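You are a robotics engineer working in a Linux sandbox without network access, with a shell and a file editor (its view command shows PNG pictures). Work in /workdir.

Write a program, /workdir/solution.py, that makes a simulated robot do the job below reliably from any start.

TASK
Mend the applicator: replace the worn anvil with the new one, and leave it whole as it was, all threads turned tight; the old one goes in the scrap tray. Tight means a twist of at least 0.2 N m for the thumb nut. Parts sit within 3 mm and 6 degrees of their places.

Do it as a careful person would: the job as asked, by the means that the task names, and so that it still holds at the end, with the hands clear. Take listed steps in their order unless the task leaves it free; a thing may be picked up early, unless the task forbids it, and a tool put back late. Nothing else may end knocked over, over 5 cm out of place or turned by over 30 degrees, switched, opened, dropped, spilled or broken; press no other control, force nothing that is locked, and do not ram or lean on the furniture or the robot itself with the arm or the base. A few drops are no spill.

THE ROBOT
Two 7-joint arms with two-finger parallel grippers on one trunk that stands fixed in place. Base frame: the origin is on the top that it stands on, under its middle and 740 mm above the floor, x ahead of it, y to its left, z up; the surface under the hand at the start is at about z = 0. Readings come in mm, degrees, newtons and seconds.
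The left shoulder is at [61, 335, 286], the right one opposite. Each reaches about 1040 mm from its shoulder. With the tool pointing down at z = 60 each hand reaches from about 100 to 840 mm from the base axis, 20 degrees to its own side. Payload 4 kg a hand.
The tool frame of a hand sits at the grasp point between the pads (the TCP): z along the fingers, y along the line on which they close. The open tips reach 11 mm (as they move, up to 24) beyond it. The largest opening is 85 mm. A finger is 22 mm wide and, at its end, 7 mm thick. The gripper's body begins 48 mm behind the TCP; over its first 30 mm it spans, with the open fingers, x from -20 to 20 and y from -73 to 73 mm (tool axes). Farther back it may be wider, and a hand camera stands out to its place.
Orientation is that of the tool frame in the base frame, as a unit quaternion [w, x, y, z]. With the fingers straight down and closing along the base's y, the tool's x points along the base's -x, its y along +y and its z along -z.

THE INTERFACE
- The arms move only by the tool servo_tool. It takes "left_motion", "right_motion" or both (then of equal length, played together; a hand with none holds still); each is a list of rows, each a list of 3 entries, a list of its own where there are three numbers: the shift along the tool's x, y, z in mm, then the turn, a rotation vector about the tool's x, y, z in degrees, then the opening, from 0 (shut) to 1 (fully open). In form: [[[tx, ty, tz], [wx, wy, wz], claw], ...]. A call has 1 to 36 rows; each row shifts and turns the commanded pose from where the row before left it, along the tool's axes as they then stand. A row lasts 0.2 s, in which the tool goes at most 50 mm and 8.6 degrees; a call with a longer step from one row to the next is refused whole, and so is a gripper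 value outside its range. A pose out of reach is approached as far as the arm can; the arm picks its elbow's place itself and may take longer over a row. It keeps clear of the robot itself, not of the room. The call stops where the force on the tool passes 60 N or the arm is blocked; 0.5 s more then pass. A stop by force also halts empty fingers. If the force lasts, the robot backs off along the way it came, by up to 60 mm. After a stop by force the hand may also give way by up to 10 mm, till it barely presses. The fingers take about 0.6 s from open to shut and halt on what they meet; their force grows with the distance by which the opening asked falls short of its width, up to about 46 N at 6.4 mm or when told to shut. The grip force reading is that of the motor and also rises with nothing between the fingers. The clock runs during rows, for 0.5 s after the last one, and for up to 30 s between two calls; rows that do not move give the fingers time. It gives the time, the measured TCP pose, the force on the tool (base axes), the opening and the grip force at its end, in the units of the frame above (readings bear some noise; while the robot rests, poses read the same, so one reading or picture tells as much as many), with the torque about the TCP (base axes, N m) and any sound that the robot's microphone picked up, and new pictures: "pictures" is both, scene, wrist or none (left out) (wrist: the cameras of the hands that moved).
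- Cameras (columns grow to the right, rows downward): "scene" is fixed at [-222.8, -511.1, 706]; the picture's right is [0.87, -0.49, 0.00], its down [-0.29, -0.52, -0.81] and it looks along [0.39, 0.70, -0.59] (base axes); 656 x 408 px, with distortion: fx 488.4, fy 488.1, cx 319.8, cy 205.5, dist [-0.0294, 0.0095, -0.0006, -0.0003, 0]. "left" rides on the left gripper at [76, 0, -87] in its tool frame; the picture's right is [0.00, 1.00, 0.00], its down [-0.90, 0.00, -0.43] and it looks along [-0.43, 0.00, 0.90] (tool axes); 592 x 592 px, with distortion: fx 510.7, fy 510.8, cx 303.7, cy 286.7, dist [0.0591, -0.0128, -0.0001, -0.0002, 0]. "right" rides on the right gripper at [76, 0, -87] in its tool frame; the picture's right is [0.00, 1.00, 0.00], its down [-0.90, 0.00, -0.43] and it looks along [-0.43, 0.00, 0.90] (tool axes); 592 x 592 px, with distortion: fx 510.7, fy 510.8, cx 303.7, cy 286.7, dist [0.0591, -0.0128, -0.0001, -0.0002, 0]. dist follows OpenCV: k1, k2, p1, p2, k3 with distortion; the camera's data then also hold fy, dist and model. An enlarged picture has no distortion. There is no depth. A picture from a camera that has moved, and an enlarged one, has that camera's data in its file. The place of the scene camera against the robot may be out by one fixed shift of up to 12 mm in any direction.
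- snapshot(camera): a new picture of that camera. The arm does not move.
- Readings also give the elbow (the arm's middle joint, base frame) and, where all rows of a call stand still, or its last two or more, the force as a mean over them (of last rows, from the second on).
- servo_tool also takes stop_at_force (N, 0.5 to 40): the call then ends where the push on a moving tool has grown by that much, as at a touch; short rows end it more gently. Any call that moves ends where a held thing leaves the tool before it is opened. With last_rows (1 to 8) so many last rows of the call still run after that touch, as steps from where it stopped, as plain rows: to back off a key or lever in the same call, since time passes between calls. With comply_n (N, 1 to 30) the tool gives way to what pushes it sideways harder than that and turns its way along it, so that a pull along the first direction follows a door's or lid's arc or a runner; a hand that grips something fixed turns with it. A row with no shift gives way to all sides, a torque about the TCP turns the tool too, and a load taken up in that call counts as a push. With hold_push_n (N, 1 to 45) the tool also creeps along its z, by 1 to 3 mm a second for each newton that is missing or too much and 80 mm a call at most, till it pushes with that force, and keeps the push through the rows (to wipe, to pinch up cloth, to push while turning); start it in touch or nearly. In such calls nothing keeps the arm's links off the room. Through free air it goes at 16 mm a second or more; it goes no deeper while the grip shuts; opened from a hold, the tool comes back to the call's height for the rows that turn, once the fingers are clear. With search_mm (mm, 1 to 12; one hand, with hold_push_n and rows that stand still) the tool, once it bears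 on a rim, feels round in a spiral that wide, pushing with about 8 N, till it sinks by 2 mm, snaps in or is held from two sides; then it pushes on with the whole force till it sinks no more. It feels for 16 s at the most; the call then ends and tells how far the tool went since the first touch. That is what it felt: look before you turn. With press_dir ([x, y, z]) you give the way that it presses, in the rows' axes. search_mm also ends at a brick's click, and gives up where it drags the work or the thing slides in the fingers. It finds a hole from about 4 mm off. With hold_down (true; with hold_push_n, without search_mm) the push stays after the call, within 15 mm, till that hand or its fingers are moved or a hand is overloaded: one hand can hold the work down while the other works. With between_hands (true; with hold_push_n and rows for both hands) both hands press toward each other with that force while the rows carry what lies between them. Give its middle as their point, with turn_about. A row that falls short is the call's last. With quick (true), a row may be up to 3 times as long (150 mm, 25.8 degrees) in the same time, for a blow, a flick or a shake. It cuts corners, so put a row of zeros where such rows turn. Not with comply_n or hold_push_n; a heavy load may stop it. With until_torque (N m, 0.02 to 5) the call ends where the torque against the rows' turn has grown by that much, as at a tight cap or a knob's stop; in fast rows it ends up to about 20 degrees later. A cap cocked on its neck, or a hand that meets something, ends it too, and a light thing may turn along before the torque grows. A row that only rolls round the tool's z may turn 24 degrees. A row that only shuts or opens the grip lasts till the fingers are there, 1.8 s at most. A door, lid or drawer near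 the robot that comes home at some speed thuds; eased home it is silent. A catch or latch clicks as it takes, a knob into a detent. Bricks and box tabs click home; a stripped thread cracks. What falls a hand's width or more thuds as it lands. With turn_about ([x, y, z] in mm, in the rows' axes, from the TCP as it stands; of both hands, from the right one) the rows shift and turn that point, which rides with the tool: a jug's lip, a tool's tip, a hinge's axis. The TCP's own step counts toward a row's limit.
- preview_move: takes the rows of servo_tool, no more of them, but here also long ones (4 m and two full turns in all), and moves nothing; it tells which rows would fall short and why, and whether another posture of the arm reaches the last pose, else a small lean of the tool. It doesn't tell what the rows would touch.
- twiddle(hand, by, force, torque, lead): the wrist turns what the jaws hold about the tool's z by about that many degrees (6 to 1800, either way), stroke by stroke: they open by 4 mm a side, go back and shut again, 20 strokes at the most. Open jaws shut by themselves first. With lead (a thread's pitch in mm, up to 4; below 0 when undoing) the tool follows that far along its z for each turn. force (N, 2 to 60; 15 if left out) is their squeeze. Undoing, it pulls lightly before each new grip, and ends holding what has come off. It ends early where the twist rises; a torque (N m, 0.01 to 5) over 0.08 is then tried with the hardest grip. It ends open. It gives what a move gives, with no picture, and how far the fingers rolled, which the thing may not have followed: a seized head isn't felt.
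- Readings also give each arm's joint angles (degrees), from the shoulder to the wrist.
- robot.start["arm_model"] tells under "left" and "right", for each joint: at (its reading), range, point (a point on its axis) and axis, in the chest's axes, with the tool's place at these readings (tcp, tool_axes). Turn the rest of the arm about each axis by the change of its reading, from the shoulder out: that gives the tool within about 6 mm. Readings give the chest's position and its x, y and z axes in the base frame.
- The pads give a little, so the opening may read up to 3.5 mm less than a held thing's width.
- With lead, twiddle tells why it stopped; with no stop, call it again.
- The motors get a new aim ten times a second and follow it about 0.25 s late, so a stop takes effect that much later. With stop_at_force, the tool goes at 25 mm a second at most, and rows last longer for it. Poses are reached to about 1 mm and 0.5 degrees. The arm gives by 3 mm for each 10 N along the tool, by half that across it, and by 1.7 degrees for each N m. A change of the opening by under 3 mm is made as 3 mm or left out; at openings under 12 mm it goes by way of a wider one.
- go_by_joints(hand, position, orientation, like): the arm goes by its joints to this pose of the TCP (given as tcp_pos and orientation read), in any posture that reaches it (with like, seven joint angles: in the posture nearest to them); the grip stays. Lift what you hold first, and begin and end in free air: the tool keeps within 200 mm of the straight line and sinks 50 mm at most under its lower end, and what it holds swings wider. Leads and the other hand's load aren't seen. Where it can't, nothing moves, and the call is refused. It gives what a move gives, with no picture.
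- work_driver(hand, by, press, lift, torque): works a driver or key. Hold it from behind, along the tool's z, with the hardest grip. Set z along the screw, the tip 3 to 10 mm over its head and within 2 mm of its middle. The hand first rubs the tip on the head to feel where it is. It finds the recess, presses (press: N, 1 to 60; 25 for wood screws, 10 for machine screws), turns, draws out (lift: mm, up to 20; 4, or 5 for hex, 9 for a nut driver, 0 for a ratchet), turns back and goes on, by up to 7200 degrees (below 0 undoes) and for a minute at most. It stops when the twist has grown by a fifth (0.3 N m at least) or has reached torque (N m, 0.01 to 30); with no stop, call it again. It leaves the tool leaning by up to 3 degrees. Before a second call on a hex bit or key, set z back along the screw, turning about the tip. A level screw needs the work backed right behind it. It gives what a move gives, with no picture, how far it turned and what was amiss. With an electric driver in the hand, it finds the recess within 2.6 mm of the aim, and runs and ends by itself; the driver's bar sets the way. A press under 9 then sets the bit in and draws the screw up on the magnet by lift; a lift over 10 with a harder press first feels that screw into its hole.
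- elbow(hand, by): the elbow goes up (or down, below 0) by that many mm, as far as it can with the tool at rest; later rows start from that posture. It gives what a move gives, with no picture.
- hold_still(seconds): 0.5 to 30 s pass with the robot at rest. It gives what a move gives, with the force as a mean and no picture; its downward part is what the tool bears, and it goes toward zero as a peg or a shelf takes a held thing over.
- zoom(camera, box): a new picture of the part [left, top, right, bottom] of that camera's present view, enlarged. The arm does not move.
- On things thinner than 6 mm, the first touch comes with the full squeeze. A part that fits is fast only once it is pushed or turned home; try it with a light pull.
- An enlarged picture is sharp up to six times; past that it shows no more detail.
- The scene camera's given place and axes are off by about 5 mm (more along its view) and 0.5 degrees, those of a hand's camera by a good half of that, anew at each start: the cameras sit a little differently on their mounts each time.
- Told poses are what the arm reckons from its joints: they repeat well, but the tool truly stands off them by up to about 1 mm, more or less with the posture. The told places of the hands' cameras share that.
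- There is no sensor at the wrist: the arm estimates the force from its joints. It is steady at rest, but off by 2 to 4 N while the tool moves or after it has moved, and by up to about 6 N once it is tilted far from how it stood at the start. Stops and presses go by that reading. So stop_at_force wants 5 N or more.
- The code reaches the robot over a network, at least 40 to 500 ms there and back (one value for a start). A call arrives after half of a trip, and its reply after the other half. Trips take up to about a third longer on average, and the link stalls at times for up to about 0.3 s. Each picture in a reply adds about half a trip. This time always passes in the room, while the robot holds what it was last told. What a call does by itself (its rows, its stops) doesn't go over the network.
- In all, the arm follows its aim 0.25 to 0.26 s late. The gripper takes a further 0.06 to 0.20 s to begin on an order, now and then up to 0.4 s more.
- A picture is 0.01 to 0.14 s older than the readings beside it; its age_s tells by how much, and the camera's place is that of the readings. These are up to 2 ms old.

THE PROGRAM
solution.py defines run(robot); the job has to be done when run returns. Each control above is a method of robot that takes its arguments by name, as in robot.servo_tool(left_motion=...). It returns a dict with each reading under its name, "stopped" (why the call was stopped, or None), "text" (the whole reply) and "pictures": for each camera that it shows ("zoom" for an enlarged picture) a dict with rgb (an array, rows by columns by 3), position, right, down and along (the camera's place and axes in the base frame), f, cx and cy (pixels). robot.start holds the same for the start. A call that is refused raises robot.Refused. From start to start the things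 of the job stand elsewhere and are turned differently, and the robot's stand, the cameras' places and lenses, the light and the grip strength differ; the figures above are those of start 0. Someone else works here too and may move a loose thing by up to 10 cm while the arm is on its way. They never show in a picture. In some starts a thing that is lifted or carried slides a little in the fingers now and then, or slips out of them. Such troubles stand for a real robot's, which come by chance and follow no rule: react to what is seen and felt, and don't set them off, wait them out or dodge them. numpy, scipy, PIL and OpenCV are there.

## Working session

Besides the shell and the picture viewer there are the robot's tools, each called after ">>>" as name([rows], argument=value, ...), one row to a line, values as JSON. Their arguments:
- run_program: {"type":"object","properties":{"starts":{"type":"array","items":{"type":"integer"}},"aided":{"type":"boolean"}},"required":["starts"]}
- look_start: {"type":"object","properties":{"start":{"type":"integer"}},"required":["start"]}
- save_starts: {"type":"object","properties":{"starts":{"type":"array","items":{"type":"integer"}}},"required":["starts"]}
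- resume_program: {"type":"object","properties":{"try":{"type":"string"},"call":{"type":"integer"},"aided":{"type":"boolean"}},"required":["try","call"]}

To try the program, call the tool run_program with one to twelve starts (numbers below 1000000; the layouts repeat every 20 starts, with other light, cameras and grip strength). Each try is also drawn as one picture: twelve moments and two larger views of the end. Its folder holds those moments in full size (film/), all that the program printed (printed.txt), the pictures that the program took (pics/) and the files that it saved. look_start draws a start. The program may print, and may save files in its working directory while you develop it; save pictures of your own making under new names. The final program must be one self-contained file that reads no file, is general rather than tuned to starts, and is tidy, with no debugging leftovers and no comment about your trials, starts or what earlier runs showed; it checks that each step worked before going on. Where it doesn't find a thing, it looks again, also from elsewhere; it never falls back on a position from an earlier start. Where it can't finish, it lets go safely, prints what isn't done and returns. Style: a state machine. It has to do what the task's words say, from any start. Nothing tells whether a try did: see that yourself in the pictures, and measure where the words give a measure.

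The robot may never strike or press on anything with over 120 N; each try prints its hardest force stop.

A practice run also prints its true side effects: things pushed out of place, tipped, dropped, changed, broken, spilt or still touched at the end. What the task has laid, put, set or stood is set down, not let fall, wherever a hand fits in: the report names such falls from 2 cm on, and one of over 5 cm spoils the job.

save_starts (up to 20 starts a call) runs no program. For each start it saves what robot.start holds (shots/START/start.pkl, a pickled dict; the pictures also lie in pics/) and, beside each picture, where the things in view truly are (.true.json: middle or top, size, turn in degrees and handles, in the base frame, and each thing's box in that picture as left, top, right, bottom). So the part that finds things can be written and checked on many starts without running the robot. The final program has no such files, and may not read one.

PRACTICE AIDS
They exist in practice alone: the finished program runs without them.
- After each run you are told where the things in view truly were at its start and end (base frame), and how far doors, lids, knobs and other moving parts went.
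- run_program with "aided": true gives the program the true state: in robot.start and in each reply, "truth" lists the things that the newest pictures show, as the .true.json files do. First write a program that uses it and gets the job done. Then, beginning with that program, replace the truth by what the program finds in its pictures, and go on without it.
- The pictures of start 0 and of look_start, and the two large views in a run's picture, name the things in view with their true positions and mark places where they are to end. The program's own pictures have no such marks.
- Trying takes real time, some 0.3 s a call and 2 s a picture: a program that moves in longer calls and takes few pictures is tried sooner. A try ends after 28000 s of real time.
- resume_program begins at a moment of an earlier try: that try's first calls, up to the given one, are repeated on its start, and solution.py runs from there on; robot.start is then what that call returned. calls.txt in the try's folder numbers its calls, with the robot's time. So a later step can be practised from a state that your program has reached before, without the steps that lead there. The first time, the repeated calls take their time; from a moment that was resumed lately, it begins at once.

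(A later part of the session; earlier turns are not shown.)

```bash
cd /workdir; cat src/80_job.py
```

```text
# ---------------------------------------------------------------- the job

COVERS = ["keeper", "guide", "far nut", "near nut", "ram"]
LIGHT_GRIP = NUT_WIDTH - 3.5
TIGHT = 0.2  # N m: the twist that a nut must withstand
PULL = 15  # N: enough to lift any part, too little to lift the frame
MOST_MOVES, MOST_SETBACKS = 60, 20


class Job:
    """The state machine. Each state is a method that gives the next state, or None at the end."""

    def __init__(self, robot):
        self.robot, self.arm = robot, Arm(robot)
        self.cell = Cell(self.arm)
        self.part = self.destination = self.goal = None
        self.moves = self.setbacks = 0

    def run(self):
        state = self.prepare
        while state:
            try:
                state = state()
            except (Setback, self.robot.Refused) as trouble:
                print(f"{state.__name__}: {trouble}")
                self.setbacks += 1
                if state == self.give_up:
                    state = self.report
                else:
                    state = self.recover if self.setbacks <= MOST_SETBACKS else self.give_up

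    # Getting ready

    def prepare(self):
        self.arm.stow_other_arm()
        self.arm.move(self.arm.aim.raised(max(0, 360 - self.arm.aim.p[2])))
        return self.survey

    def survey(self):
        cell = self.cell = Cell(self.arm)
        cell.survey()
        cell.tray, anvil = Body(TRAY, Pose()), Part("new anvil", Pose(), "bench")
        cell.find_tray()
        cell.fixtures.append(cell.tray)
        cell.find_part(anvil)
        cell.parts[anvil.name] = anvil
        if cell.plan(anvil, "seat"):
            cell.awaited.add(anvil)
        return self.choose

    def choose(self):
        """Picks the next part to move: what has fallen, then off from the top down, then on from
        the bottom up."""
        parts = self.cell.parts
        moves = [(name, "bench") for name, part in parts.items() if part.where == "bench" and not part.stands()]
        if parts["worn anvil"].where != "tray":
            moves += [(name, "bench") for name in COVERS[::-1] if parts[name].where == "seat"]
            moves.append(("worn anvil", "tray"))
        else:
            moves += [(name, "seat") for name in ["new anvil", *COVERS] if not parts[name].home]
        if not moves:
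            return self.finish
        self.part, self.destination = parts[moves[0][0]], moves[0][1]
        self.moves += 1
        return self.plan if self.moves <= MOST_MOVES else self.give_up

    # Taking a part

    def plan(self):
        """Chooses a grasp. If none has room, a part that is in the way is moved first, or else this
        one is brought out into the open."""
        cell, part = self.cell, self.part
        destination = cell.plan(part, self.destination)
        if destination is None:
            self.part = cell.plan_clearing(part, self.destination) or part
            if self.part is part and not (part.where == "bench" and cell.plan(part, "bench", rough=True)):
                raise Setback(f"no grasp of the {part.name} has room")
        self.destination = destination or "bench"
        return self.approach

    def approach(self):
        cell, part = self.cell, self.part
        expected = part.pose
        cell.travel(part.pose @ part.grasp @ HOVER)
        if not cell.sees_in_place(part):
            raise Setback(f"the {part.name} is not where it was")
        return self.take if is_near(expected, part.pose, 5, 8) else self.choose

    def take(self):
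        part, arm = self.part, self.arm
        tool, part.home = part.pose @ part.grasp, False
        self.cell.awaited.discard(part)
        arm.move(tool @ HOVER, tool @ Pose((0, 0, -28)))
        if arm.feel(tool, 12) > 2.5:
            raise Setback(f"the fingers met something on their way to the {part.name}")
        if part.where == "seat" and part.kind is NUT_KIND:
            return self.screw_on if self.destination == "seat" else self.unscrew
        return self.lift

    def stroke_ends(self, axis):
        """How far, either way, the hand has room to turn from this pose round a nut."""
        room, ends = self.cell.room_for(self.part, True), []
        for way in (-1, 1):
            poses = {}
            for turn in way * np.arange(12, 130, 12):
                if not room.admits(axis.spun(turn), WIDEST / 2, winding=125):
                    break
                poses[turn] = [axis.spun(turn), axis.spun(turn).raised(130)]
            ends.append(next((turn for turn in reversed(poses) if self.arm.reaches(poses[turn])), 0))
        if ends[1] - ends[0] < 30:
            raise Setback("the hand has no room to turn the nut")
        return ends

    def nut_axis(self, rise):
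        """The upright hand's pose round the nut, once that has risen so far off its seat."""
        part = self.part
        tool = part.pose @ part.grasp
        return downward(tool.p, coordinates(tool)[5]).raised(rise - self.cell.off_seat(part).p[2])

    def unscrew(self):
        arm, part = self.arm, self.part
        rise, grip = self.cell.off_seat(part).p[2], 0
        back, forth = self.stroke_ends(self.nut_axis(rise))
        while rise < THREAD + 4 * PITCH:
            axis = self.nut_axis(min(rise, THREAD))
            arm.wind(axis.spun(back), NUT_OPENING)
            rise += PITCH * arm.wind(axis.spun(forth), grip) / 360
            grip = LIGHT_GRIP
            if rise > THREAD and arm.feel(arm.aim.raised(6), 10, slack=3) < 3:
                part.pose = arm.aim @ part.grasp.inverse()
                return self.lift
        raise Setback(f"the {part.name} does not come off")

    def make_do(self):
        """Takes whatever hold the jaws have on the part as a rough grasp."""
        part, width = self.part, self.arm.width
        if width > 4:
            part.grasp = Grasp(part.grasp, width, round(min(width + 10, WIDEST)), rough=True)
            self.destination = "bench"

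    def lift(self):
        cell, part, arm = self.cell, self.part, self.arm
        arm.grip(0)
        if part.where == "bench" and (part.grasp.rough or abs(arm.width - part.grasp.width) > 3):
            self.make_do()
        if abs(arm.width - part.grasp.width) > 3:
            raise Setback(f"the fingers closed to {arm.width:.0f} mm on the {part.name}")
        free = arm.aim @ HOVER
        if part.where == "seat":
            free = arm.aim.raised(max(0, cell.frame.pose.p[2] + part.kind.mouth + 8 - part.pose.p[2]))
        cell.held, cell.hold, part.where = part, part.grasp.inverse(), "hand"
        if arm.feel(free, PULL, slack=4) > 4:
            raise Setback(f"the {part.name} is held fast")
        if not cell.sees_held(cell.look_at(part)) and not (part.grasp.rough and cell.holds()):
            raise Setback(f"the {part.name} is not to be seen in the hand")
        return self.carry

    # Putting it somewhere

    def carry(self):
        cell, part = self.cell, self.part
        rests = part.kind.rests if self.destination == "bench" else part.kind.rests[:1]
        grasp = Grasp(cell.hold.inverse(), part.grasp.width, part.grasp.opening, part.grasp.rough)
        above = {"bench": 25, "tray": 55, "seat": part.kind.mouth + 15 - part.seat.p[2]}[self.destination]
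        if grasp.rough:
            rest, above = part.as_it_is(), above + part.shape.radius
            rests = [rest.raised(max(0, -(rest @ grasp).points(hand_points(grasp.opening))[:, 2].min()))]
        places = (cell.place_for(part, grasp, self.destination, rest, spare) for rest in rests for spare in (4, 0))
        self.goal = next(filter(None, places), None)
        if self.goal is None:
            if self.destination == "bench":
                self.make_do()
            raise Setback(f"the hand cannot bring the {part.name} to the {self.destination}")
        cell.travel(self.goal.raised(above) @ cell.hold.inverse())
        return self.insert if self.destination == "seat" else self.set_down

    def set_down(self):
        cell, part, arm = self.cell, self.part, self.arm
        if self.destination == "tray":
            expected = cell.tray.pose
            if not cell.sees(cell.look(), cell.tray, ON_BENCH):
                cell.find_tray(cell.tray.middle)
            if expected.gap_to(cell.tray.pose)[0] > 5:
                return self.carry
        if not cell.sees_held(cell.look_at(part)) and not cell.holds():
            raise Setback(f"the {part.name} has left the hand")
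        tool = self.goal @ cell.hold.inverse()
        arm.move(tool.raised(arm.aim.p[2] - tool.p[2]))
        if arm.feel(tool.raised(-4), 8, slack=7) > 9 + 10 * len(part.failed_grasps) and not part.grasp.rough:
            cell.ground.bare &= ~Room([Body(part.shape, self.goal)]).footprints()
            raise Setback(f"the {part.name} met something above the {self.destination}")
        return self.release

    def insert(self):
        cell, part, arm = self.cell, self.part, self.arm
        depth = THREAD - 0.9 if part.kind is NUT_KIND else 0
        above = part.kind.mouth + 4 - part.seat.p[2] - depth
        for attempt, nudge in enumerate(((0, 0), (0, 0), (0, 0.8), (0, -0.8), (0.8, 0), (-0.8, 0))):
            for _ in range(3):
                view = cell.look_at(part, 45)
                if not cell.sees_held(view) or not cell.sees_frame(view):
                    raise Setback(f"the {part.name} and its seat are not both to be seen")
                if part.grasp.gap_to(cell.hold.inverse())[1] > (4 if attempt else 10):
                    raise Setback(f"the {part.name} has turned in the fingers")
                self.goal = cell.frame.pose @ part.seat.shifted((*nudge, depth))
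                tool = self.goal @ cell.hold.inverse()
                if is_near(arm.aim, tool.raised(above), 0.5, 0.4):
                    break
                arm.move(tool.raised(above))
            if arm.feel(tool.raised(-3), 12, slack=5) < 5:
                return self.release
            arm.move(tool.raised(above))
        raise Setback(f"the {part.name} does not go into its seat")

    def screw_on(self):
        """Runs the nut down with a light grip. It may take up to a turn for the thread to catch."""
        arm, rise = self.arm, self.cell.off_seat(self.part).p[2]
        back, forth = self.stroke_ends(self.nut_axis(rise))
        while rise > -1.2 * PITCH:
            axis = self.nut_axis(max(rise, 0))
            arm.wind(axis.spun(forth), NUT_OPENING)
            rise -= PITCH * arm.wind(axis.spun(back), LIGHT_GRIP) / 360
        return self.tighten

    def tighten(self):
        """Turns the nut with the hardest grip till the pads slip on it, which limits the twist.
        That twist is measured against the readings of the open hand, in two strokes."""
        arm, part, axis = self.arm, self.part, self.nut_axis(0)
        back, forth = self.stroke_ends(axis)
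        arm.wind(axis.spun(back), NUT_OPENING)
        idle, tight_strokes = [], 0
        for _ in range(10):
            idle += arm.twists_along(min(48, forth - back), 6)
            arm.grip(0)
            twists = arm.twists_along(-min(48, forth - back))
            arm.grip(NUT_OPENING)
            tight_strokes += np.percentile(twists, 75) - np.mean(idle) > TIGHT
            if tight_strokes == 2:
                self.goal, part.home = part.pose.raised(-self.cell.off_seat(part).p[2]), True
                return self.release
        raise Setback(f"the {part.name} does not get tight")

    def release(self):
        cell, part, arm = self.cell, self.part, self.arm
        tight, part.home, part.pose = part.home, False, self.goal
        arm.grip(part.grasp.opening)
        cell.held, part.where = None, self.destination
        arm.move(arm.aim @ HOVER, step=20)
        part.failed_grasps.clear()
        if part.where == "bench" and (part.grasp.rough or not part.stands()):
            return self.search
        if not cell.sees_in_place(part):
            raise Setback(f"the {part.name} is not where it was put")
        part.home = (part.where == "seat" and (tight or part.kind is not NUT_KIND)
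                     and abs(cell.off_seat(part).p[2]) < 3.5)
        return self.choose

    # After a setback

    def recover(self):
        """Gets the hand clear. A part that is still in it is put on the bench, to be taken anew."""
        cell, part, arm = self.cell, self.part, self.arm
        if part is None:
            return self.survey
        part.failed_grasps.append(part.grasp)
        arm.lift_elbow()
        if cell.held:
            arm.grip(0)
            if not cell.holds():
                self.make_do()
            part.pose = arm.aim @ cell.hold
            rise = np.clip(part.kind.mouth + 15 - part.pose.p[2], 0, 70)
            if cell.holds() and arm.feel(arm.aim.raised(rise), PULL, slack=4) < 4:
                self.destination = "bench"
                return self.carry
        cell.held = None
        arm.let_go()
        if arm.aim.p[2] < 200:
            arm.feel(arm.aim @ HOVER, PULL)
        return self.search

    def search(self):
        """Finds where the part has come to rest, and the tray if the part may have struck it."""
        cell, part = self.cell, self.part
        part.where, part.home, part.pose = "bench", False, part.pose.raised(min(0, 30 - part.middle[2]))
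        if np.linalg.norm((part.middle - cell.tray.middle)[:2]) < cell.tray.shape.radius + part.shape.radius:
            cell.examine(cell.tray, cell.tray.middle, [Pose()], 180, guesses=[cell.tray.pose])
        cell.find_part(part, part.middle)
        return self.choose

    # Ending

    def finish(self):
        self.cell.travel(LOOKOUTS[1])
        return self.report

    def give_up(self):
        """Lowers what is in the hand till something bears it, lets go and draws back."""
        cell, arm = self.cell, self.arm
        if cell.holds():
            arm.feel(arm.aim.raised(-arm.aim.p[2]), 8)
            cell.held.where = "bench"
        cell.held = None
        arm.let_go()
        arm.feel(arm.aim @ HOVER, PULL)
        cell.travel(LOOKOUTS[1])
        return self.report

    def report(self):
        parts = self.cell.parts
        undone = [f"the {name} is not fitted" for name in ["new anvil", *COVERS]
                  if name not in parts or not parts[name].home]
        if "worn anvil" not in parts or parts["worn anvil"].where != "tray":
            undone.insert(0, "the worn anvil is not in the scrap tray")
        print("Not done: " + "; ".join(undone) + "." if undone else
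              "Done: the new anvil is in, both nuts are tight and the worn anvil is in the scrap tray.")


def run(robot):
    Job(robot).run()
```

```bash
cd /workdir/dev; export OMP_NUM_THREADS=1; cp -r ../src /tmp/src_v21; cat p1.py | head -80; cat lib.py; cat ed.py; awk 'length > 110 {print FILENAME":"FNR": "length}' ../src/*.py | wc -l; awk 'length > 100' ../src/*.py | wc -l;  awk 'length > 120' ../src/*.py | wc -l
```

```text
import sys; sys.path.insert(0,'/workdir/dev')
import c1, time
from c1 import truth_scene, view_of, dirname
from lib import *
G=load(); globals().update({k:v for k,v in G.items() if not k.startswith('__')})
class FakeArm:
    def __init__(s): s.aim=downward((200,60,340),-90); s.opening=85
    def reaches(s,poses): return True
def scene(s):
    T=truth_scene(s); job=Job.__new__(Job); job.arm=FakeArm(); c=job.cell=Cell(job.arm); cam=c1.Camera()
    V=[view_of(f'{dirname(s)}/{n}',cam) for n in('sC','sA','sB') if glob.glob(f'/workdir/runs/{dirname(s)}/{n}.pkl')]; cam.balance(V); c.ground=c1.Ground(V)
    P=lambda b:Pose(b.pose.p,b.pose.R)
    c.frame=Body(FRAME,P(T[0])); c.tray=Body(TRAY,P(T[8])); c.nest=Body(NEST,P(T[0])); c.fixtures=[TRUNK,Body(LEAFLET,P(T[9])),c.frame,c.nest,c.tray]; job.moves=0; job.part=None
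    for n in KINDS:
        p=c.parts[n]=Part(n,Pose(),'seat'); p.pose=c.frame.pose@p.seat
    c.parts['new anvil'].pose=P(T[10]); c.parts['new anvil'].where='bench'; c.parts['new anvil'].home=False
    return job
def draw(job,label):
    c=job.cell; h=Room(c.bodies()).footprints()*40.; im=np.full((*h.shape,3),255,np.uint8); im[~c.ground.bare]=(200,200,255); im[h>0]=np.clip(220-h[h>0,None]*1.5,0,255)
    for n,p in c.parts.items():
        if p.where!='seat':
            r,k=cells_of(p.pose.points(p.shape.outline)); im[r,k]={'ram':(255,0,0),'guide':(0,160,255),'keeper':(0,0,0),'new anvil':(0,200,0),'worn anvil':(0,0,255)}.get(n,(200,0,200))
    im=im[50:230,80:330][::-1,::-1].copy(); im=cv2.resize(im,None,fx=1.5,fy=1.5,interpolation=cv2.INTER_NEAREST); cv2.putText(im,label,(3,14),0,.5,(0,0,200),1); return im
if __name__=='__main__':
  for s in map(int,sys.argv[1:]):
    job=scene(s); c=job.cell; out=[]; lv=[]; t0=time.time(); im=None
    try:
        job.arm.opening=30; job.part=c.parts['new anvil']; c.plan(job.part,'seat') and c.awaited.add(job.part)
        for k in range(20):
            if job.choose()==job.finish: break
            want=job.destination; job.plan(); p=job.part; c.awaited.discard(p); tool=p.pose@p.grasp; job.arm.aim=tool
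            c.held,c.hold,p.where=p,p.grasp.inverse(),'hand'; job.arm.aim=tool.raised(50); goal=c.place_for(p,p.grasp,job.destination,p.kind.rests[0],4) or c.place_for(p,p.grasp,job.destination,p.kind.rests[0],0)
            r=c.route(goal.raised(40)@p.grasp); assert r,'route'; lv.append(int(max(q.points(c.hold.points(p.shape.outline))[:,2].min() for q in r)))
            p.pose,p.where,c.held=goal,job.destination,None; p.home=p.where=='seat'; job.arm.aim=goal@p.grasp@HOVER
            if 'anvil' in p.name: a,b=coordinates(tool),coordinates(goal@p.grasp); out.append(f'{p.name[:3]}>{job.destination} lean{np.hypot(*a[3:5]):.0f} y{a[5]:.0f}>{b[5]:.0f}')
            if p.where=='tray': im=draw(job,str(s%20))
    except (Setback,AssertionError) as e: out.append('FAIL '+job.part.name+' '+str(e))
    cv2.imwrite(f'/tmp/plan{s%20:02d}.png',draw(job,str(s%20)) if im is None else im); print(s%20,'%.0fs'%(time.time()-t0),lv,'; '.join(out),flush=True)
import glob,pickle,numpy as np,cv2,sys
np.set_printoptions(suppress=True,precision=2,linewidth=200)
def source(upto='99'): return '\n\n'.join(open(f).read() for f in sorted(glob.glob('/workdir/src/*.py')) if f.split('/')[-1][:2]<=upto)
def load(upto='99'):
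    G={}; exec(compile(source(upto),'sol','exec'),G); return G
def rd(n):
    f=n if n.endswith('.pkl') else glob.glob('/workdir/runs/'+n.split('/')[0]+('_start0/' if '_' not in n.split('/')[0] else '/')+n.split('/')[1]+'.pkl')[0]
    r=pickle.load(open(f,'rb')); pic=r['pictures'].get('zoom') or r['pictures'].get('right')
    if pic is not None and np.any(pic.get('dist',0)):
        K=np.array([[pic['f'],0,pic['cx']],[0,pic['f'],pic['cy']],[0,0,1]]); K2=K.copy(); K2[0,0]=K2[1,1]=pic['f']*1.02
        m=cv2.initUndistortRectifyMap(K,np.array(pic['dist'],float),None,K2,(592,592),cv2.CV_32FC1)
        pic={**pic,'rgb':cv2.remap(np.ascontiguousarray(pic['rgb']),*m,cv2.INTER_CUBIC,borderMode=cv2.BORDER_REPLICATE),'f':K2[0,0],'dist':0}
    return r,pic,r.get('last',r)
def tool(G,L):
    q=L['right_orientation']; return G['Pose'](L['right_tcp_pos'],G['Rotation'].from_quat([*q[1:],q[0]]).as_matrix())
def overlay(view,edges,k=1,gain=1.5):
    im=np.clip(view.raw[...,::-1]*gain,0,255).astype(np.uint8); im=cv2.resize(im,None,fx=k,fy=k,interpolation=cv2.INTER_CUBIC)
    for e in edges:
        g=np.maximum(.9,.22*e.scale)[:,None]*1.5; m=np.max(e.strengths*np.exp(-.5*(e.offsets/g)**2),1) if e.count else []
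        for p,s in zip(e.pixels,m):
            q=np.round(((p+.5)*k-.5)*16).astype(int); cv2.circle(im,tuple(map(int,q)),12,(0,255,255) if s>.4 else (255,0,255),-1,cv2.LINE_AA,4)
    return im[::-1,::-1].copy()
def montage(ims,cols,out='/workdir/pics/m.png',size=None,labels=None):
    if size: ims=[cv2.resize(i,(size,size),interpolation=cv2.INTER_AREA) for i in ims]
    if labels:
        for i,l in zip(ims,labels): cv2.putText(i,str(l),(3,14),0,.45,(255,255,255),1,cv2.LINE_AA)
    ims=list(ims)+[np.zeros_like(ims[0])]*(-len(ims)%cols)
    cv2.imwrite(out,np.vstack([np.hstack(ims[i:i+cols]) for i in range(0,len(ims),cols)]))
import functools
@functools.lru_cache(None)
def _mount(folder):
    from scipy.spatial.transform import Rotation as Ro
    ps,Rs=[],[]
    for f in sorted(glob.glob(folder+'/*.pkl'))[:30]:
        r,pic,L=rd(f)
        if pic is None or 'right_orientation' not in L: continue
        q=L['right_orientation']; R=Ro.from_quat([*q[1:],q[0]]).as_matrix()
        ps.append(R.T@(pic['position']-np.array(L['right_tcp_pos']))); Rs.append(R.T@np.c_[pic['right'],pic['down'],pic['along']])
    return np.mean(ps,0),Ro.from_matrix(np.array(Rs)).mean().as_matrix()
def mount(G,name):
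    s=name.split('/')[0]; return G['Pose'](*_mount('/workdir/runs/'+(s if '_' in s else '008_start0')))
def sub(f, old, new, end=None):
    f='/workdir/src/'+[n for n in __import__('os').listdir('/workdir/src') if n.startswith(f)][0]
    s=open(f).read()
    if end: old=s[s.index(old):s.index(end, s.index(old))]
    assert s.count(old)==1,(f,old[:50],s.count(old))
    open(f,'w').write(s.replace(old,new))
13
74
0
```

```bash
cd /workdir/dev; cat spy.py dbg.py x_drop2.py sm.py
```

```text
# ---- dev only: logging wrapper
import pickle, time
np.set_printoptions(suppress=True, precision=1, linewidth=200)
def log(*a):
    with open('log.txt', 'a') as f: print(*a, file=f)
class Spy:
    def __init__(s, robot):
        s.r = robot; s.start = robot.start; s.Refused = robot.Refused; s.n = 0; s.truth = robot.start.get('truth', []); s.t0 = time.time(); s.width = robot.start['right_gripper_width']
    def __getattr__(s, name):
        def call(**kw):
            s.n += 1
            try: r = getattr(s.r, name)(**kw)
            except s.Refused as e:
                log(f'  #{s.n} {name} REFUSED {e}'); raise
            if name == 'preview_move':
                if 'every row' not in r['text']: log(f'  #{s.n} preview', r['text'][:200].replace('\n', ' '))
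            elif name in ('zoom', 'snapshot'):
                s.truth = r.get('truth', []); p = dict(r['pictures'].get('zoom') or r['pictures'][kw['camera']]); rgb = p.pop('rgb')
                s.pic = s.n
                pickle.dump({'pic': p, 'jpg': cv2.imencode('.jpg', rgb[..., ::-1], [cv2.IMWRITE_JPEG_QUALITY, 97])[1], 'truth': s.truth, 'width': s.width}, open(f'v{s.n:04d}.pkl', 'wb'))
                log(f'  #{s.n} zoom', kw.get('box'))
            else:
                h = 'left' if 'left_motion' in kw or kw.get('hand') == 'left' else 'right'
                s.width = r['right_gripper_width']; c = coordinates(pose_in(r, h)); extra = {k: v for k, v in kw.items() if 'motion' not in k and k != 'hand'}
                log(f'  #{s.n} t{r["time"]:.0f} {name[:5]}{len(kw.get(h + "_motion", []))} {extra or ""}', c, 'F', np.array(r[h + '_wrist_force']), 'Tz %.2f' % r[h + '_wrist_torque'][2], 'w', r[h + '_gripper_width'], r[h + '_finger_force'],
                    'j', np.round(r[h + '_joint angles']).astype(int), 'e', np.round(r[h + '_elbow']).astype(int), r['stopped'] or '')
                more = [l for l in r['text'].split('\n') if not l.startswith(('stopped in', 'left_', 'right_', 'time', 'chest', 'right joints', 'left joints', 'truth'))]
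                if more: log('     TEXT', ' | '.join(more)[:300])
            return r
        return call
STATES = 'prepare survey choose plan approach take unscrew lift carry set_down insert screw_on tighten release recover search inspect finish give_up'.split()
# ---- dev only: tracing
TRUTH = {'worn anvil': 'worn anvil', 'new anvil': 'new anvil', 'keeper': 'anvil keeper', 'guide': 'terminal guide', 'far nut': 'thumb nut', 'near nut': 'thumb nut', 'ram': 'applicator ram'}
SHAPES = {id(v): k for k, v in globals().items() if isinstance(v, Shape)}
def pstr(P):
    return f'{P.p} yaw {heading(P.R[:, 0]):.2f} tilt {np.degrees(P.R[:2, 2])}'
_fit, _agreement = fit, agreement
def fit(views, body, others, spread, axes=Pose()):
    before = body.pose; s = _fit(views, body, others, spread, axes)
    d = Pose(before.points(body.shape.middle), axes.R).inverse().points(body.middle); r = axes.R.T @ before.R @ before.turn_to(body.pose)
    log(f'    fit {SHAPES.get(id(body.shape), "?")} sup {s:.2f} moved {np.round(d, 2).tolist()} {np.round(r, 2).tolist()} ->', pstr(body.pose))
    return s
def agreement(views, body, others):
    a = _agreement(views, body, others); log(f'    agree {a:.2f}'); return a
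def dump(job, name):
    c, a = job.cell, job.arm; P = lambda p: None if p is None else (p.p, p.R)
    d = dict(state=name, call=job.robot.n, parts={n: (P(p.pose), p.where, P(p.grasp)) for n, p in c.parts.items()}, jaws={n: (p.grasp.width, p.grasp.opening, p.grasp.rough) for n, p in c.parts.items() if p.grasp}, awaited=[p.name for p in c.awaited], held=c.held and c.held.name, hold=P(c.hold),
             fixtures=[(SHAPES.get(id(b.shape)), P(b.pose)) for b in c.fixtures[1:]], bare=c.ground and np.packbits(c.ground.bare), bench=c.ground and np.packbits(c.ground.bench),
             error=P(a.camera.error), gain=a.camera.gain, mount=P(a.mount), aim=P(a.aim), opening=a.opening, lens={k: v for k, v in a.lens.items() if k != 'rgb'},
             more={n: dict(home=p.home) for n, p in c.parts.items()}, part=job.part and job.part.name, destination=job.destination, goal=P(job.goal))
    pickle.dump(d, open(f's{job.robot.n:04d}_{name}.pkl', 'wb'))
def traced(name, f):
    def state(job, *a):
        log(f'== {name} {job.part and job.part.name} -> {job.destination} (call {job.robot.n}, real {time.time() - job.robot.t0:.0f})')
        if job.part:
            T = [t for t in job.robot.truth if t['name'] == TRUTH[job.part.name] and 'centre' in t]
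            if T:
                t = min(T, key=lambda t: np.linalg.norm(t['centre'] - job.part.middle)); log('   TRUE', t['centre'], (t['yaw'] + 270) % 360 - 180, t['tilt'], 'mine', job.part.middle)
        dump(job, name)
        try: return f(job, *a)
        except Setback as e:
            log('!! SETBACK', name, e); raise
    state.__name__ = name; return state
for _n in STATES:
    if hasattr(Job, _n): setattr(Job, _n, traced(_n, getattr(Job, _n)))
def run(robot):
    if 'RESUME' in globals():
        import base64
        d = pickle.loads(base64.b64decode(RESUME)); robot.start.setdefault('pictures', {})['right'] = {**d['lens'], 'rgb': np.zeros((592, 592, 3))}
        if 'right_tcp_pos' not in robot.start: robot.start.update({k: v for k, v in robot.hold_still(seconds=0.5).items() if k != 'pictures'})
    job = Job(Spy(robot))
    if 'RESUME' in globals(): resume(job)
    else: job.run()
def resume(job):
    import base64
    d = pickle.loads(base64.b64decode(RESUME)); c, a = job.cell, job.arm; P = lambda t: None if t is None else Pose(*t)
    job.robot.n = d['call']; a.camera.error, a.camera.gain, a.mounts, a.aim, a.opening = P(d['error']), d['gain'], [P(d['mount'])] * 20, P(d['aim']), d['opening']
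    a.lens = {**d['lens'], 'rgb': np.zeros((592, 592, 3))}
    c.fixtures = [TRUNK] + [Body(globals()[n], P(p)) for n, p in d['fixtures']]
    for b in c.fixtures:
        if b.shape is FRAME: c.frame = b
        if b.shape is TRAY: c.tray = b
        if b.shape is NEST: c.nest = b
    for n, (p, w, g) in d['parts'].items(): c.parts[n] = Part(n, P(p), w); c.parts[n].grasp = g and Grasp(P(g), *d.get('jaws', {}).get(n, (c.parts[n].kind.grasps[0].width, c.parts[n].kind.grasps[0].opening)))
    c.awaited = {c.parts[n] for n in d.get('awaited', []) if n in c.parts}
    for n, more in d.get('more', {}).items(): c.parts[n].__dict__.update(more)
    c.held = d['held'] and c.parts[d['held']]; c.hold = P(d['hold'])
    g = c.ground = Ground([]); n = GRID_SIZE.prod(); g.bare = np.unpackbits(d['bare'])[:n].reshape(GRID_SIZE) > 0; g.bench = np.unpackbits(d['bench'])[:n].reshape(GRID_SIZE)
    job.part, job.destination, job.goal = d['part'] and c.parts[d['part']], d['destination'], P(d['goal'])
    job.prepare = getattr(job, d['state']); job.run()
# ---- dev only: lets parts go soon after they are lifted, to test the recovery
DROPPED, RNG, NOW = set(), np.random.default_rng(), {}
MOST_SETBACKS = 45
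_carry, _lift, _send = Job.carry, Job.lift, Arm.send
def lift(job):
    key = job.part.name, job.destination, job.cell.parts['worn anvil'].where == 'tray'
    NOW['when'] = None
    if key not in DROPPED and RNG.random() < P_DROP: NOW['when'] = 'lift' if RNG.random() < 0.5 else 'carry'
    DROPPED.add(key); NOW['job'] = job; NOW['drop'] = NOW['when'] == 'lift'; NOW['left'] = None
    try: return _lift(job)
    finally: NOW['drop'] = False
def carry(job):
    NOW['drop'] = NOW.pop('when', None) == 'carry'; NOW['left'] = int(RNG.integers(1, 9))
    try: return _carry(job)
    finally: NOW['drop'] = False
def send(arm, rows, **stops):
    if NOW.get('drop') and len(rows) > 2:
        k = int(RNG.integers(len(rows) // 2, len(rows))) if NOW['left'] is None else NOW['left']
        if k < len(rows):
            NOW['drop'] = False; o = min(1, (NOW['job'].part.grasp.width + 10) / 85)
            _send(arm, rows[:k] + [[a, b, o] for a, b, _ in rows[k:k + 3]]); _send(arm, rows_through([arm.aim, arm.aim.raised(20), arm.aim.raised(40)], o * 85)); _send(arm, rows_through([arm.aim, arm.aim], 0))
            log(f'!! DROP {NOW["job"].part.name} at row {k} of {len(rows)}'); raise Setback('dropped on purpose')
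        NOW['left'] -= len(rows)
    return _send(arm, rows, **stops)
Job.carry, Job.lift, Arm.send = carry, lift, send
def run(robot):
    job = Job(Spy(robot)); state, last = job.prepare, []
    while state:
        try: state = state()
        except (Setback, robot.Refused) as trouble:
            print(f"{state.__name__}: {trouble}") if 'purpose' not in str(trouble) else None; last.append((state.__name__, str(trouble), job.part and job.part.name))
            if len(last) > 30 or len(last) > 2 and len(set(last[-3:])) == 1: return job.report()
            state = job.recover
P_DROP = 0.5
"""compact summary of a batch: python dev/sm.py 020"""
import sys,glob,re,collections
for d in sorted(glob.glob(f'/workdir/runs/{sys.argv[1]}_*')):
    L=open(d+'/log.txt').read().split('\n'); seq=[]; tz=[]; el=0; ins=collections.Counter(); st=''; texts=set(); nut=[]
    for i,l in enumerate(L):
        if l.startswith('== '):
            w=l.split(); st=w[1]; name=l.split(' ->')[0].split(' ',2)[2]; dest=l.split('-> ')[1].split()[0]; call=re.search(r'call (\d+)',l)[1]
            if st=='approach': seq.append(''.join(x[0] for x in name.split())+'>'+dest[0])
            if st=='choose' and 'nut' in name and dest=='seat' and 'TRUE' in L[i+1]: nut.append(L[i+1].split(']')[1].split()[0])
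            if st=='search': seq.append('S')
            if st=='tighten': tz.append(0)
        if l.startswith('!!'): seq.append(f'!{st}@{call}')
        if st=='insert' and 'stop_at_force' in l: ins[name]+=1
        if st=='tighten' and ' servo1 ' in l and ' w 3' in l: tz[-1]+=1
        m=re.search(r" e \[([^\]]*)\]",l)
        if m and st!='prepare': el=min(el,int(m[1].split()[1]))
        if 'TEXT' in l and 'out of reach' not in l and not l.split('TEXT')[1].strip().startswith(('stops so','hardest')): texts.add(l.split('TEXT')[1].strip()[:60])
    print(d.split('_')[-1],' '.join(seq),'| tight strokes',tz,'nut yaw',nut,'ins',[f'{k}:{v}' for k,v in ins.items() if v>1],'elbow',el,list(texts),re.findall(r'real (\d+)',' '.join(L))[-1]+'s')
```

```bash
cd /workdir/dev; export OMP_NUM_THREADS=1; (python p1.py $(seq 20 29) > /tmp/p1a.txt 2>&1 &) ; python p1.py $(seq 30 39) > /tmp/p1b.txt 2>&1; sleep 20; cat /tmp/p1a.txt /tmp/p1b.txt | cut -c1-200
```

```text
0 6s [120, 108, 108, 119, 119, 120, 120, 119, 119, 120, 98, 120] wor>tray lean15 y-0>-180; new>seat lean15 y-158>-0
1 6s [120, 120, 120, 119, 119, 120, 120, 119, 119, 120, 120, 120] wor>tray lean15 y-0>-180; new>seat lean0 y-112>-0
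2 5s [120, 108, 108, 119, 119, 120, 120, 119, 119, 120, 98, 120] wor>tray lean15 y-0>-180; new>seat lean0 y-180>-0
3 7s [165, 108, 120, 119, 119, 120, 120, 119, 119, 120, 98, 165] wor>tray lean15 y0>-120; new>seat lean0 y-194>-0
4 6s [120, 108, 108, 119, 119, 120, 120, 119, 119, 120, 98, 120] wor>tray lean15 y-0>-180; new>seat lean0 y-172>-0
5 6s [120, 120, 120, 119, 119, 120, 120, 119, 119, 120, 120, 120] wor>tray lean15 y-0>-180; new>seat lean15 y21>-0
6 6s [120, 108, 120, 119, 119, 120, 120, 120, 119, 119, 120, 98, 120] wor>tray lean15 y0>-120; new>bench lean0 y-163>-195; new>seat lean0 y-285>-0
7 5s [120, 108, 120, 119, 119, 120, 120, 119, 119, 120, 98, 120] wor>tray lean22 y-0>-120; new>seat lean0 y-199>0
8 4s [120, 120, 120, 119, 119, 120, 80, 119, 119, 120, 120, 120] wor>tray lean15 y-0>-180; new>seat lean0 y14>-0
9 5s [120, 108, 108, 119, 119, 120, 120, 119, 119, 120, 98, 120] wor>tray lean15 y-0>-180; new>seat lean0 y-133>-0
10 6s [120, 120, 120, 119, 119, 120, 80, 119, 119, 120, 120, 120] wor>tray lean15 y0>-120; new>seat lean0 y-131>-0
11 6s [120, 120, 120, 119, 119, 120, 80, 119, 119, 120, 120, 120] wor>tray lean15 y0>-135; new>seat lean0 y-159>0
12 6s [120, 108, 108, 119, 119, 120, 120, 119, 119, 120, 98, 120] wor>tray lean15 y-0>-180; new>seat lean0 y-159>-0
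13 8s [165, 165, 120, 119, 119, 120, 120, 119, 119, 120, 165, 165] wor>tray lean15 y0>-120; new>seat lean0 y-197>-0
14 6s [120, 108, 108, 119, 119, 120, 120, 119, 119, 120, 98, 120] wor>tray lean15 y-0>-180; new>seat lean15 y63>-0
15 4s [120, 108, 108, 119, 119, 120, 80, 119, 119, 120, 98, 120] wor>tray lean15 y0>-135; new>seat lean0 y9>0
16 5s [120, 120, 108, 119, 119, 120, 80, 120, 119, 119, 120, 120, 120] wor>tray lean15 y0>-135; new>bench lean0 y-81>-30; new>seat lean0 y-30>0
17 7s [120, 108, 120, 119, 119, 120, 120, 119, 119, 120, 98, 120] wor>tray lean15 y0>-120; new>seat lean22 y46>-180
18 5s [120, 108, 108, 119, 119, 120, 120, 119, 119, 120, 98, 120] wor>tray lean15 y-0>-180; new>seat lean0 y-102>-0
19 5s [120, 108, 120, 119, 119, 120, 80, 119, 119, 120, 120, 120] wor>tray lean15 y-0>-180; new>seat lean0 y14>-0
```

```bash
cd /workdir/src; awk 'length > 100 {print FILENAME":"FNR":"length": "$0}' *.py; python -c "import black" ; python -c "import pyflakes"; python -V
```

```text
20_pictures.py:100:101:         keep = outline & view.shows(pixels) & (np.linalg.norm(along, axis=1) > 0.25 * view.f / depth)
20_pictures.py:166:102:         miss = (offsets[::every] - (guesses @ slopes[::every].T)[..., None]) / (blur * grain[::every])
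20_pictures.py:222:110:     return min((np.mean(values) for values in scores.values() if len(values) > 40 + 0.05 * area), default=0.0)
30_shapes.py:5:102:     eyes = [disc(13.1, z, top, (0, y), side=side, holes=[disc(4.5, z, at=(0, y))]) for y in (-54, 54)]
30_shapes.py:6:108:     return Shape(box(about(16), about(47.1), z, top, side=side, holes=[box(*map(about, window), z)]), *eyes)
30_shapes.py:59:107:     *(disc(3.85, (24.1, 24.8), "steel", (x, y), side="any") for x in (-46.1, 46.1) for y in (-70.2, 70.2)),
30_shapes.py:75:103:     Solid(rectangle(about(8), about(11), 0), rectangle(about(10), about(13), 3.5), "any", exact=False),
30_shapes.py:87:112:     Solid(rectangle(about(22), about(22), 115), rectangle(about(22, -200), about(22), 700), "any", exact=False),
40_search.py:18:104:         points = np.stack([rows * CELL + GRID_CORNER[0], columns * CELL + GRID_CORNER[1], 0 * rows], -1)
40_search.py:22:105:             bare |= view.shows(pixels) & (likeness(tint_of(view.colours(pixels)), COLOUR["bench"]) > 0.3)
40_search.py:42:108:                                    trace([*known, *view.near_bodies], view.pose.p, rays.reshape(-1, 3))[:3])
40_search.py:43:103:         self.height = np.where(which < 0, 0, view.pose.p[2] + np.minimum(distance, 1e4) * rays[..., 2])
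40_search.py:44:107:         counts = np.where(which < 0, ground.bench[cells_of(view.on_level(grid, 0))] > 0, self.height < 105)
40_search.py:68:110:         return sum(cv2.matchTemplate(cv2.warpAffine(odds, shift, size), np.float32(colour == c), cv2.TM_CCORR)
40_search.py:75:110:             level = self.height[cell[1], cell[0]] - np.min((self.shape.corners - self.shape.middle) @ turn[2])
40_search.py:92:103:     """Likely poses of a shape that rests on something level, as (odds, pose, view), the best first."""
40_search.py:121:101:         """The best few unlike poses with these orientations; if `resting`, on what is under them."""
40_search.py:149:103:         hidden = trace([TRUNK, *view.near_bodies], view.pose.p, view.rays(grid.reshape(-1, 2)))[1] >= 0
50_arm.py:125:108:             stopped = self.send(rows_through(glide([self.aim, pose], 5), self.opening), stop_at_force=force)
60_planning.py:38:106:             tilts += [rotation("y", pitch) @ rotation("z", self.period * k / count) for k in range(count)]
60_planning.py:42:102:         """The grasps that take it on from a rest: to its seat, or to a rest nearer the parked one."""
60_planning.py:44:107:             return max(lean_of(r @ grasp) if (r @ grasp).points(hand_points(grasp.opening))[:, 2].min() > 0
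60_planning.py:51:106:         return [grasp for grasp, lean in zip(self.pinches, leans) if lean < min(STEEPEST, min(leans) + 6)]
60_planning.py:61:114:     return [Grasp(Pose(point, top @ rotation("z", yaw) @ rotation("y", lean)) @ downward(distance * UP, 0), *jaws)
60_planning.py:86:102:         + grasps_at((thickness, 20), [(0, y, thickness / 2) for y in (0, -30, 30, -55, 55)], (24, 30),
60_planning.py:96:105:     + grasps_at((21.4, 29), [(0, 0, 10.7)], [18], (-90, 90), range(-30, 31, 15), top=rotation("y", -90)))
60_planning.py:140:104:         for roll, lean, yaw in itertools.product(LEANS, LEANS, np.arange(0, 360, 15) + heading(length)):
60_planning.py:144:104:             for aside, depth in itertools.product(3.5 * np.arange(-reach, reach + 1), (4.2, 8, 13, 20)):
60_planning.py:152:114:                     doubt = np.hypot(aside, centre) + 2 * skew + (width + abs(lean) + abs(roll)) / 3 + 150 / depth
60_planning.py:157:112:             if (room.admits(tool, grasp.opening, -12) and itself.clears([tool], hand_points(grasp.opening), -12)
60_planning.py:158:107:                     and not any(is_near(grasp, failed, 8, 20) for failed in self.failed_grasps if failed)):
60_planning.py:177:107:             & (bearing > 2 * max(spare, 0) - 4 + lean / 4) & (bearing < 120) & (bent_in > 0.3 * bent_aside)
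60_planning.py:213:109:         return in_easy_reach(tool, winding, spare) and self.clears(way_in(tool), hand_points(opening), spare)
60_planning.py:219:106:             cv2.fillConvexPoly(taken, cv2.convexHull(np.int32(cells_of(solid.corners)[::-1]).T.copy()), 1)
60_planning.py:247:108:     return [tray.pose @ Pose((*spot, 6), rotation("z", yaw)) for spot in spots for yaw in range(0, 360, 15)]
70_cell.py:5:101:     ((130, 90, 340), -215), ((120, 20, 340), -20), ((190, 230, 340), -110), ((250, -20, 340), -150))]
70_cell.py:7:102: LANES = [(80, 10), (120, 10), (120, 0), (165, 10), (165, 0), (220, 10), (220, 0), (290, 10), (290, 0)]
70_cell.py:25:102:         self.fixtures, self.ground, self.frame, self.nest, self.tray = [TRUNK], None, None, None, None
70_cell.py:63:108:             if support > needed and (body is self.held or support + agreement([view], trial, others) > 0.6):
70_cell.py:74:112:                                             for part in seated for solid in part.shape.solids)), self.nest.pose)
70_cell.py:114:109:         room.allow(self.arm.aim.raised(max(0, 290 - self.arm.aim.points(points)[:, 2].min())).points(points))
70_cell.py:117:116:             across = [pose.raised(max(0, level - pose.points(points)[:, 2].min())) for pose in (self.arm.aim, goal)]
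70_cell.py:121:112:             if room.clears(steps, points, spare) and all(np.hypot(*wrist_of(step)[:2]) > 210 for step in steps):
70_cell.py:153:104:             return in_easy_reach(place @ grasp, 125, spare, shifts) & (not onward or np.any(further, 0))
70_cell.py:159:106:                     and (not onward or any(room.admits(place @ g, g.opening, spare, 125) for g in onward))
70_cell.py:167:113:             if not grasp.rough and (rest is part.kind.rests[0] or angle_between(part.pose.R[2], rest.R[2]) < 45):
70_cell.py:170:101:             places = parking_places(part, rest, free, {self.tray, *self.awaited} - {part}, reachable)
70_cell.py:172:103:             places = tray_places(self.tray) if destination == "tray" else [self.frame.pose @ part.seat]
70_cell.py:197:109:                          + max(0, winding_of(pose @ grasp) - 120) / 25 + 2 * part.failed_grasps.count(grasp))
70_cell.py:200:101:         room, poses = self.room_for(part, at_seat), [part.pose] if at_seat else part.alike(part.pose)
70_cell.py:212:108:             for pose, grasp in itertools.islice((hold for hold in fitting if hold[1] not in placeless), 12):
70_cell.py:215:106:                     if self.place_for(part, grasp, goal, rest, 4 if goal != "seat" and spare == 0 else 0):
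70_cell.py:222:101:         """Gives a parked part without which this one has room, with its removal planned; or None."""
70_cell.py:243:103:         for pose in sorted(LOOKOUTS[:4], key=lambda pose: self.arm.aim.gap_to(pose)[1]) + LOOKOUTS[4:]:
70_cell.py:258:110:                         and trace(known, eye, unit([target - eye]))[0] > distance - 100 and self.go_to(tool)):
70_cell.py:264:109:         """Looks for a body near a point: at the guessed poses, in its rests, or else at any of the tilts."""
70_cell.py:275:105:             resting = lattice.likely_poses(spins_of([rest.R for rest in rests], period), 5, resting=True)
70_cell.py:286:107:         """Searches the bench for a body, first round a point if one is given; says whether it is found."""
70_cell.py:290:111:             for odds, pose, _ in candidates([view], body.shape, rests, period, self.bodies(body), self.ground):
70_cell.py:292:115:                 if odds > 0.25 and all(np.linalg.norm(point - other) > 1.5 * body.shape.radius for other in tried):
70_cell.py:307:109:         if not (by_seat and self.examine(part, seat.points(part.shape.middle), *ways, [seat, seat.raised(7)])
70_cell.py:312:107:         if np.hypot(*off.p[:2]) < 4 and part.pose.p[2] < kind.mouth - 1 and seat.gap_to(part.pose)[1] < 15:
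70_cell.py:340:112:         if len(views) < 2 or calibrate(views, applicator, finger_views) < 0.35 or abs(applicator.pose.p[2]) > 3:
80_job.py:55:112:         moves = [(name, "bench") for name, part in parts.items() if part.where == "bench" and not part.stands()]
80_job.py:76:106:             if self.part is part and not (part.where == "bench" and cell.plan(part, "bench", rough=True)):
80_job.py:109:101:             ends.append(next((turn for turn in reversed(poses) if self.arm.reaches(poses[turn])), 0))
80_job.py:150:102:             free = arm.aim.raised(max(0, cell.frame.pose.p[2] + part.kind.mouth + 8 - part.pose.p[2]))
80_job.py:164:106:         above = {"bench": 25, "tray": 55, "seat": part.kind.mouth + 15 - part.seat.p[2]}[self.destination]
80_job.py:167:105:             rests = [rest.raised(max(0, -(rest @ grasp).points(hand_points(grasp.opening))[:, 2].min()))]
80_job.py:168:115:         places = (cell.place_for(part, grasp, self.destination, rest, spare) for rest in rests for spare in (4, 0))
80_job.py:189:109:         if arm.feel(tool.raised(-4), 8, slack=7) > 9 + 10 * len(part.failed_grasps) and not part.grasp.rough:
80_job.py:285:104:         part.where, part.home, part.pose = "bench", False, part.pose.raised(min(0, 30 - part.middle[2]))
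80_job.py:286:109:         if np.linalg.norm((part.middle - cell.tray.middle)[:2]) < cell.tray.shape.radius + part.shape.radius:
80_job.py:316:104:               "Done: the new anvil is in, both nuts are tight and the worn anvil is in the scrap tray.")
Python 3.13.15Traceback (most recent call last):
  File "<string>", line 1, in <module>
    import black
ModuleNotFoundError: No module named 'black'
Traceback (most recent call last):
  File "<string>", line 1, in <module>
    import pyflakes
ModuleNotFoundError: No module named 'pyflakes'
```

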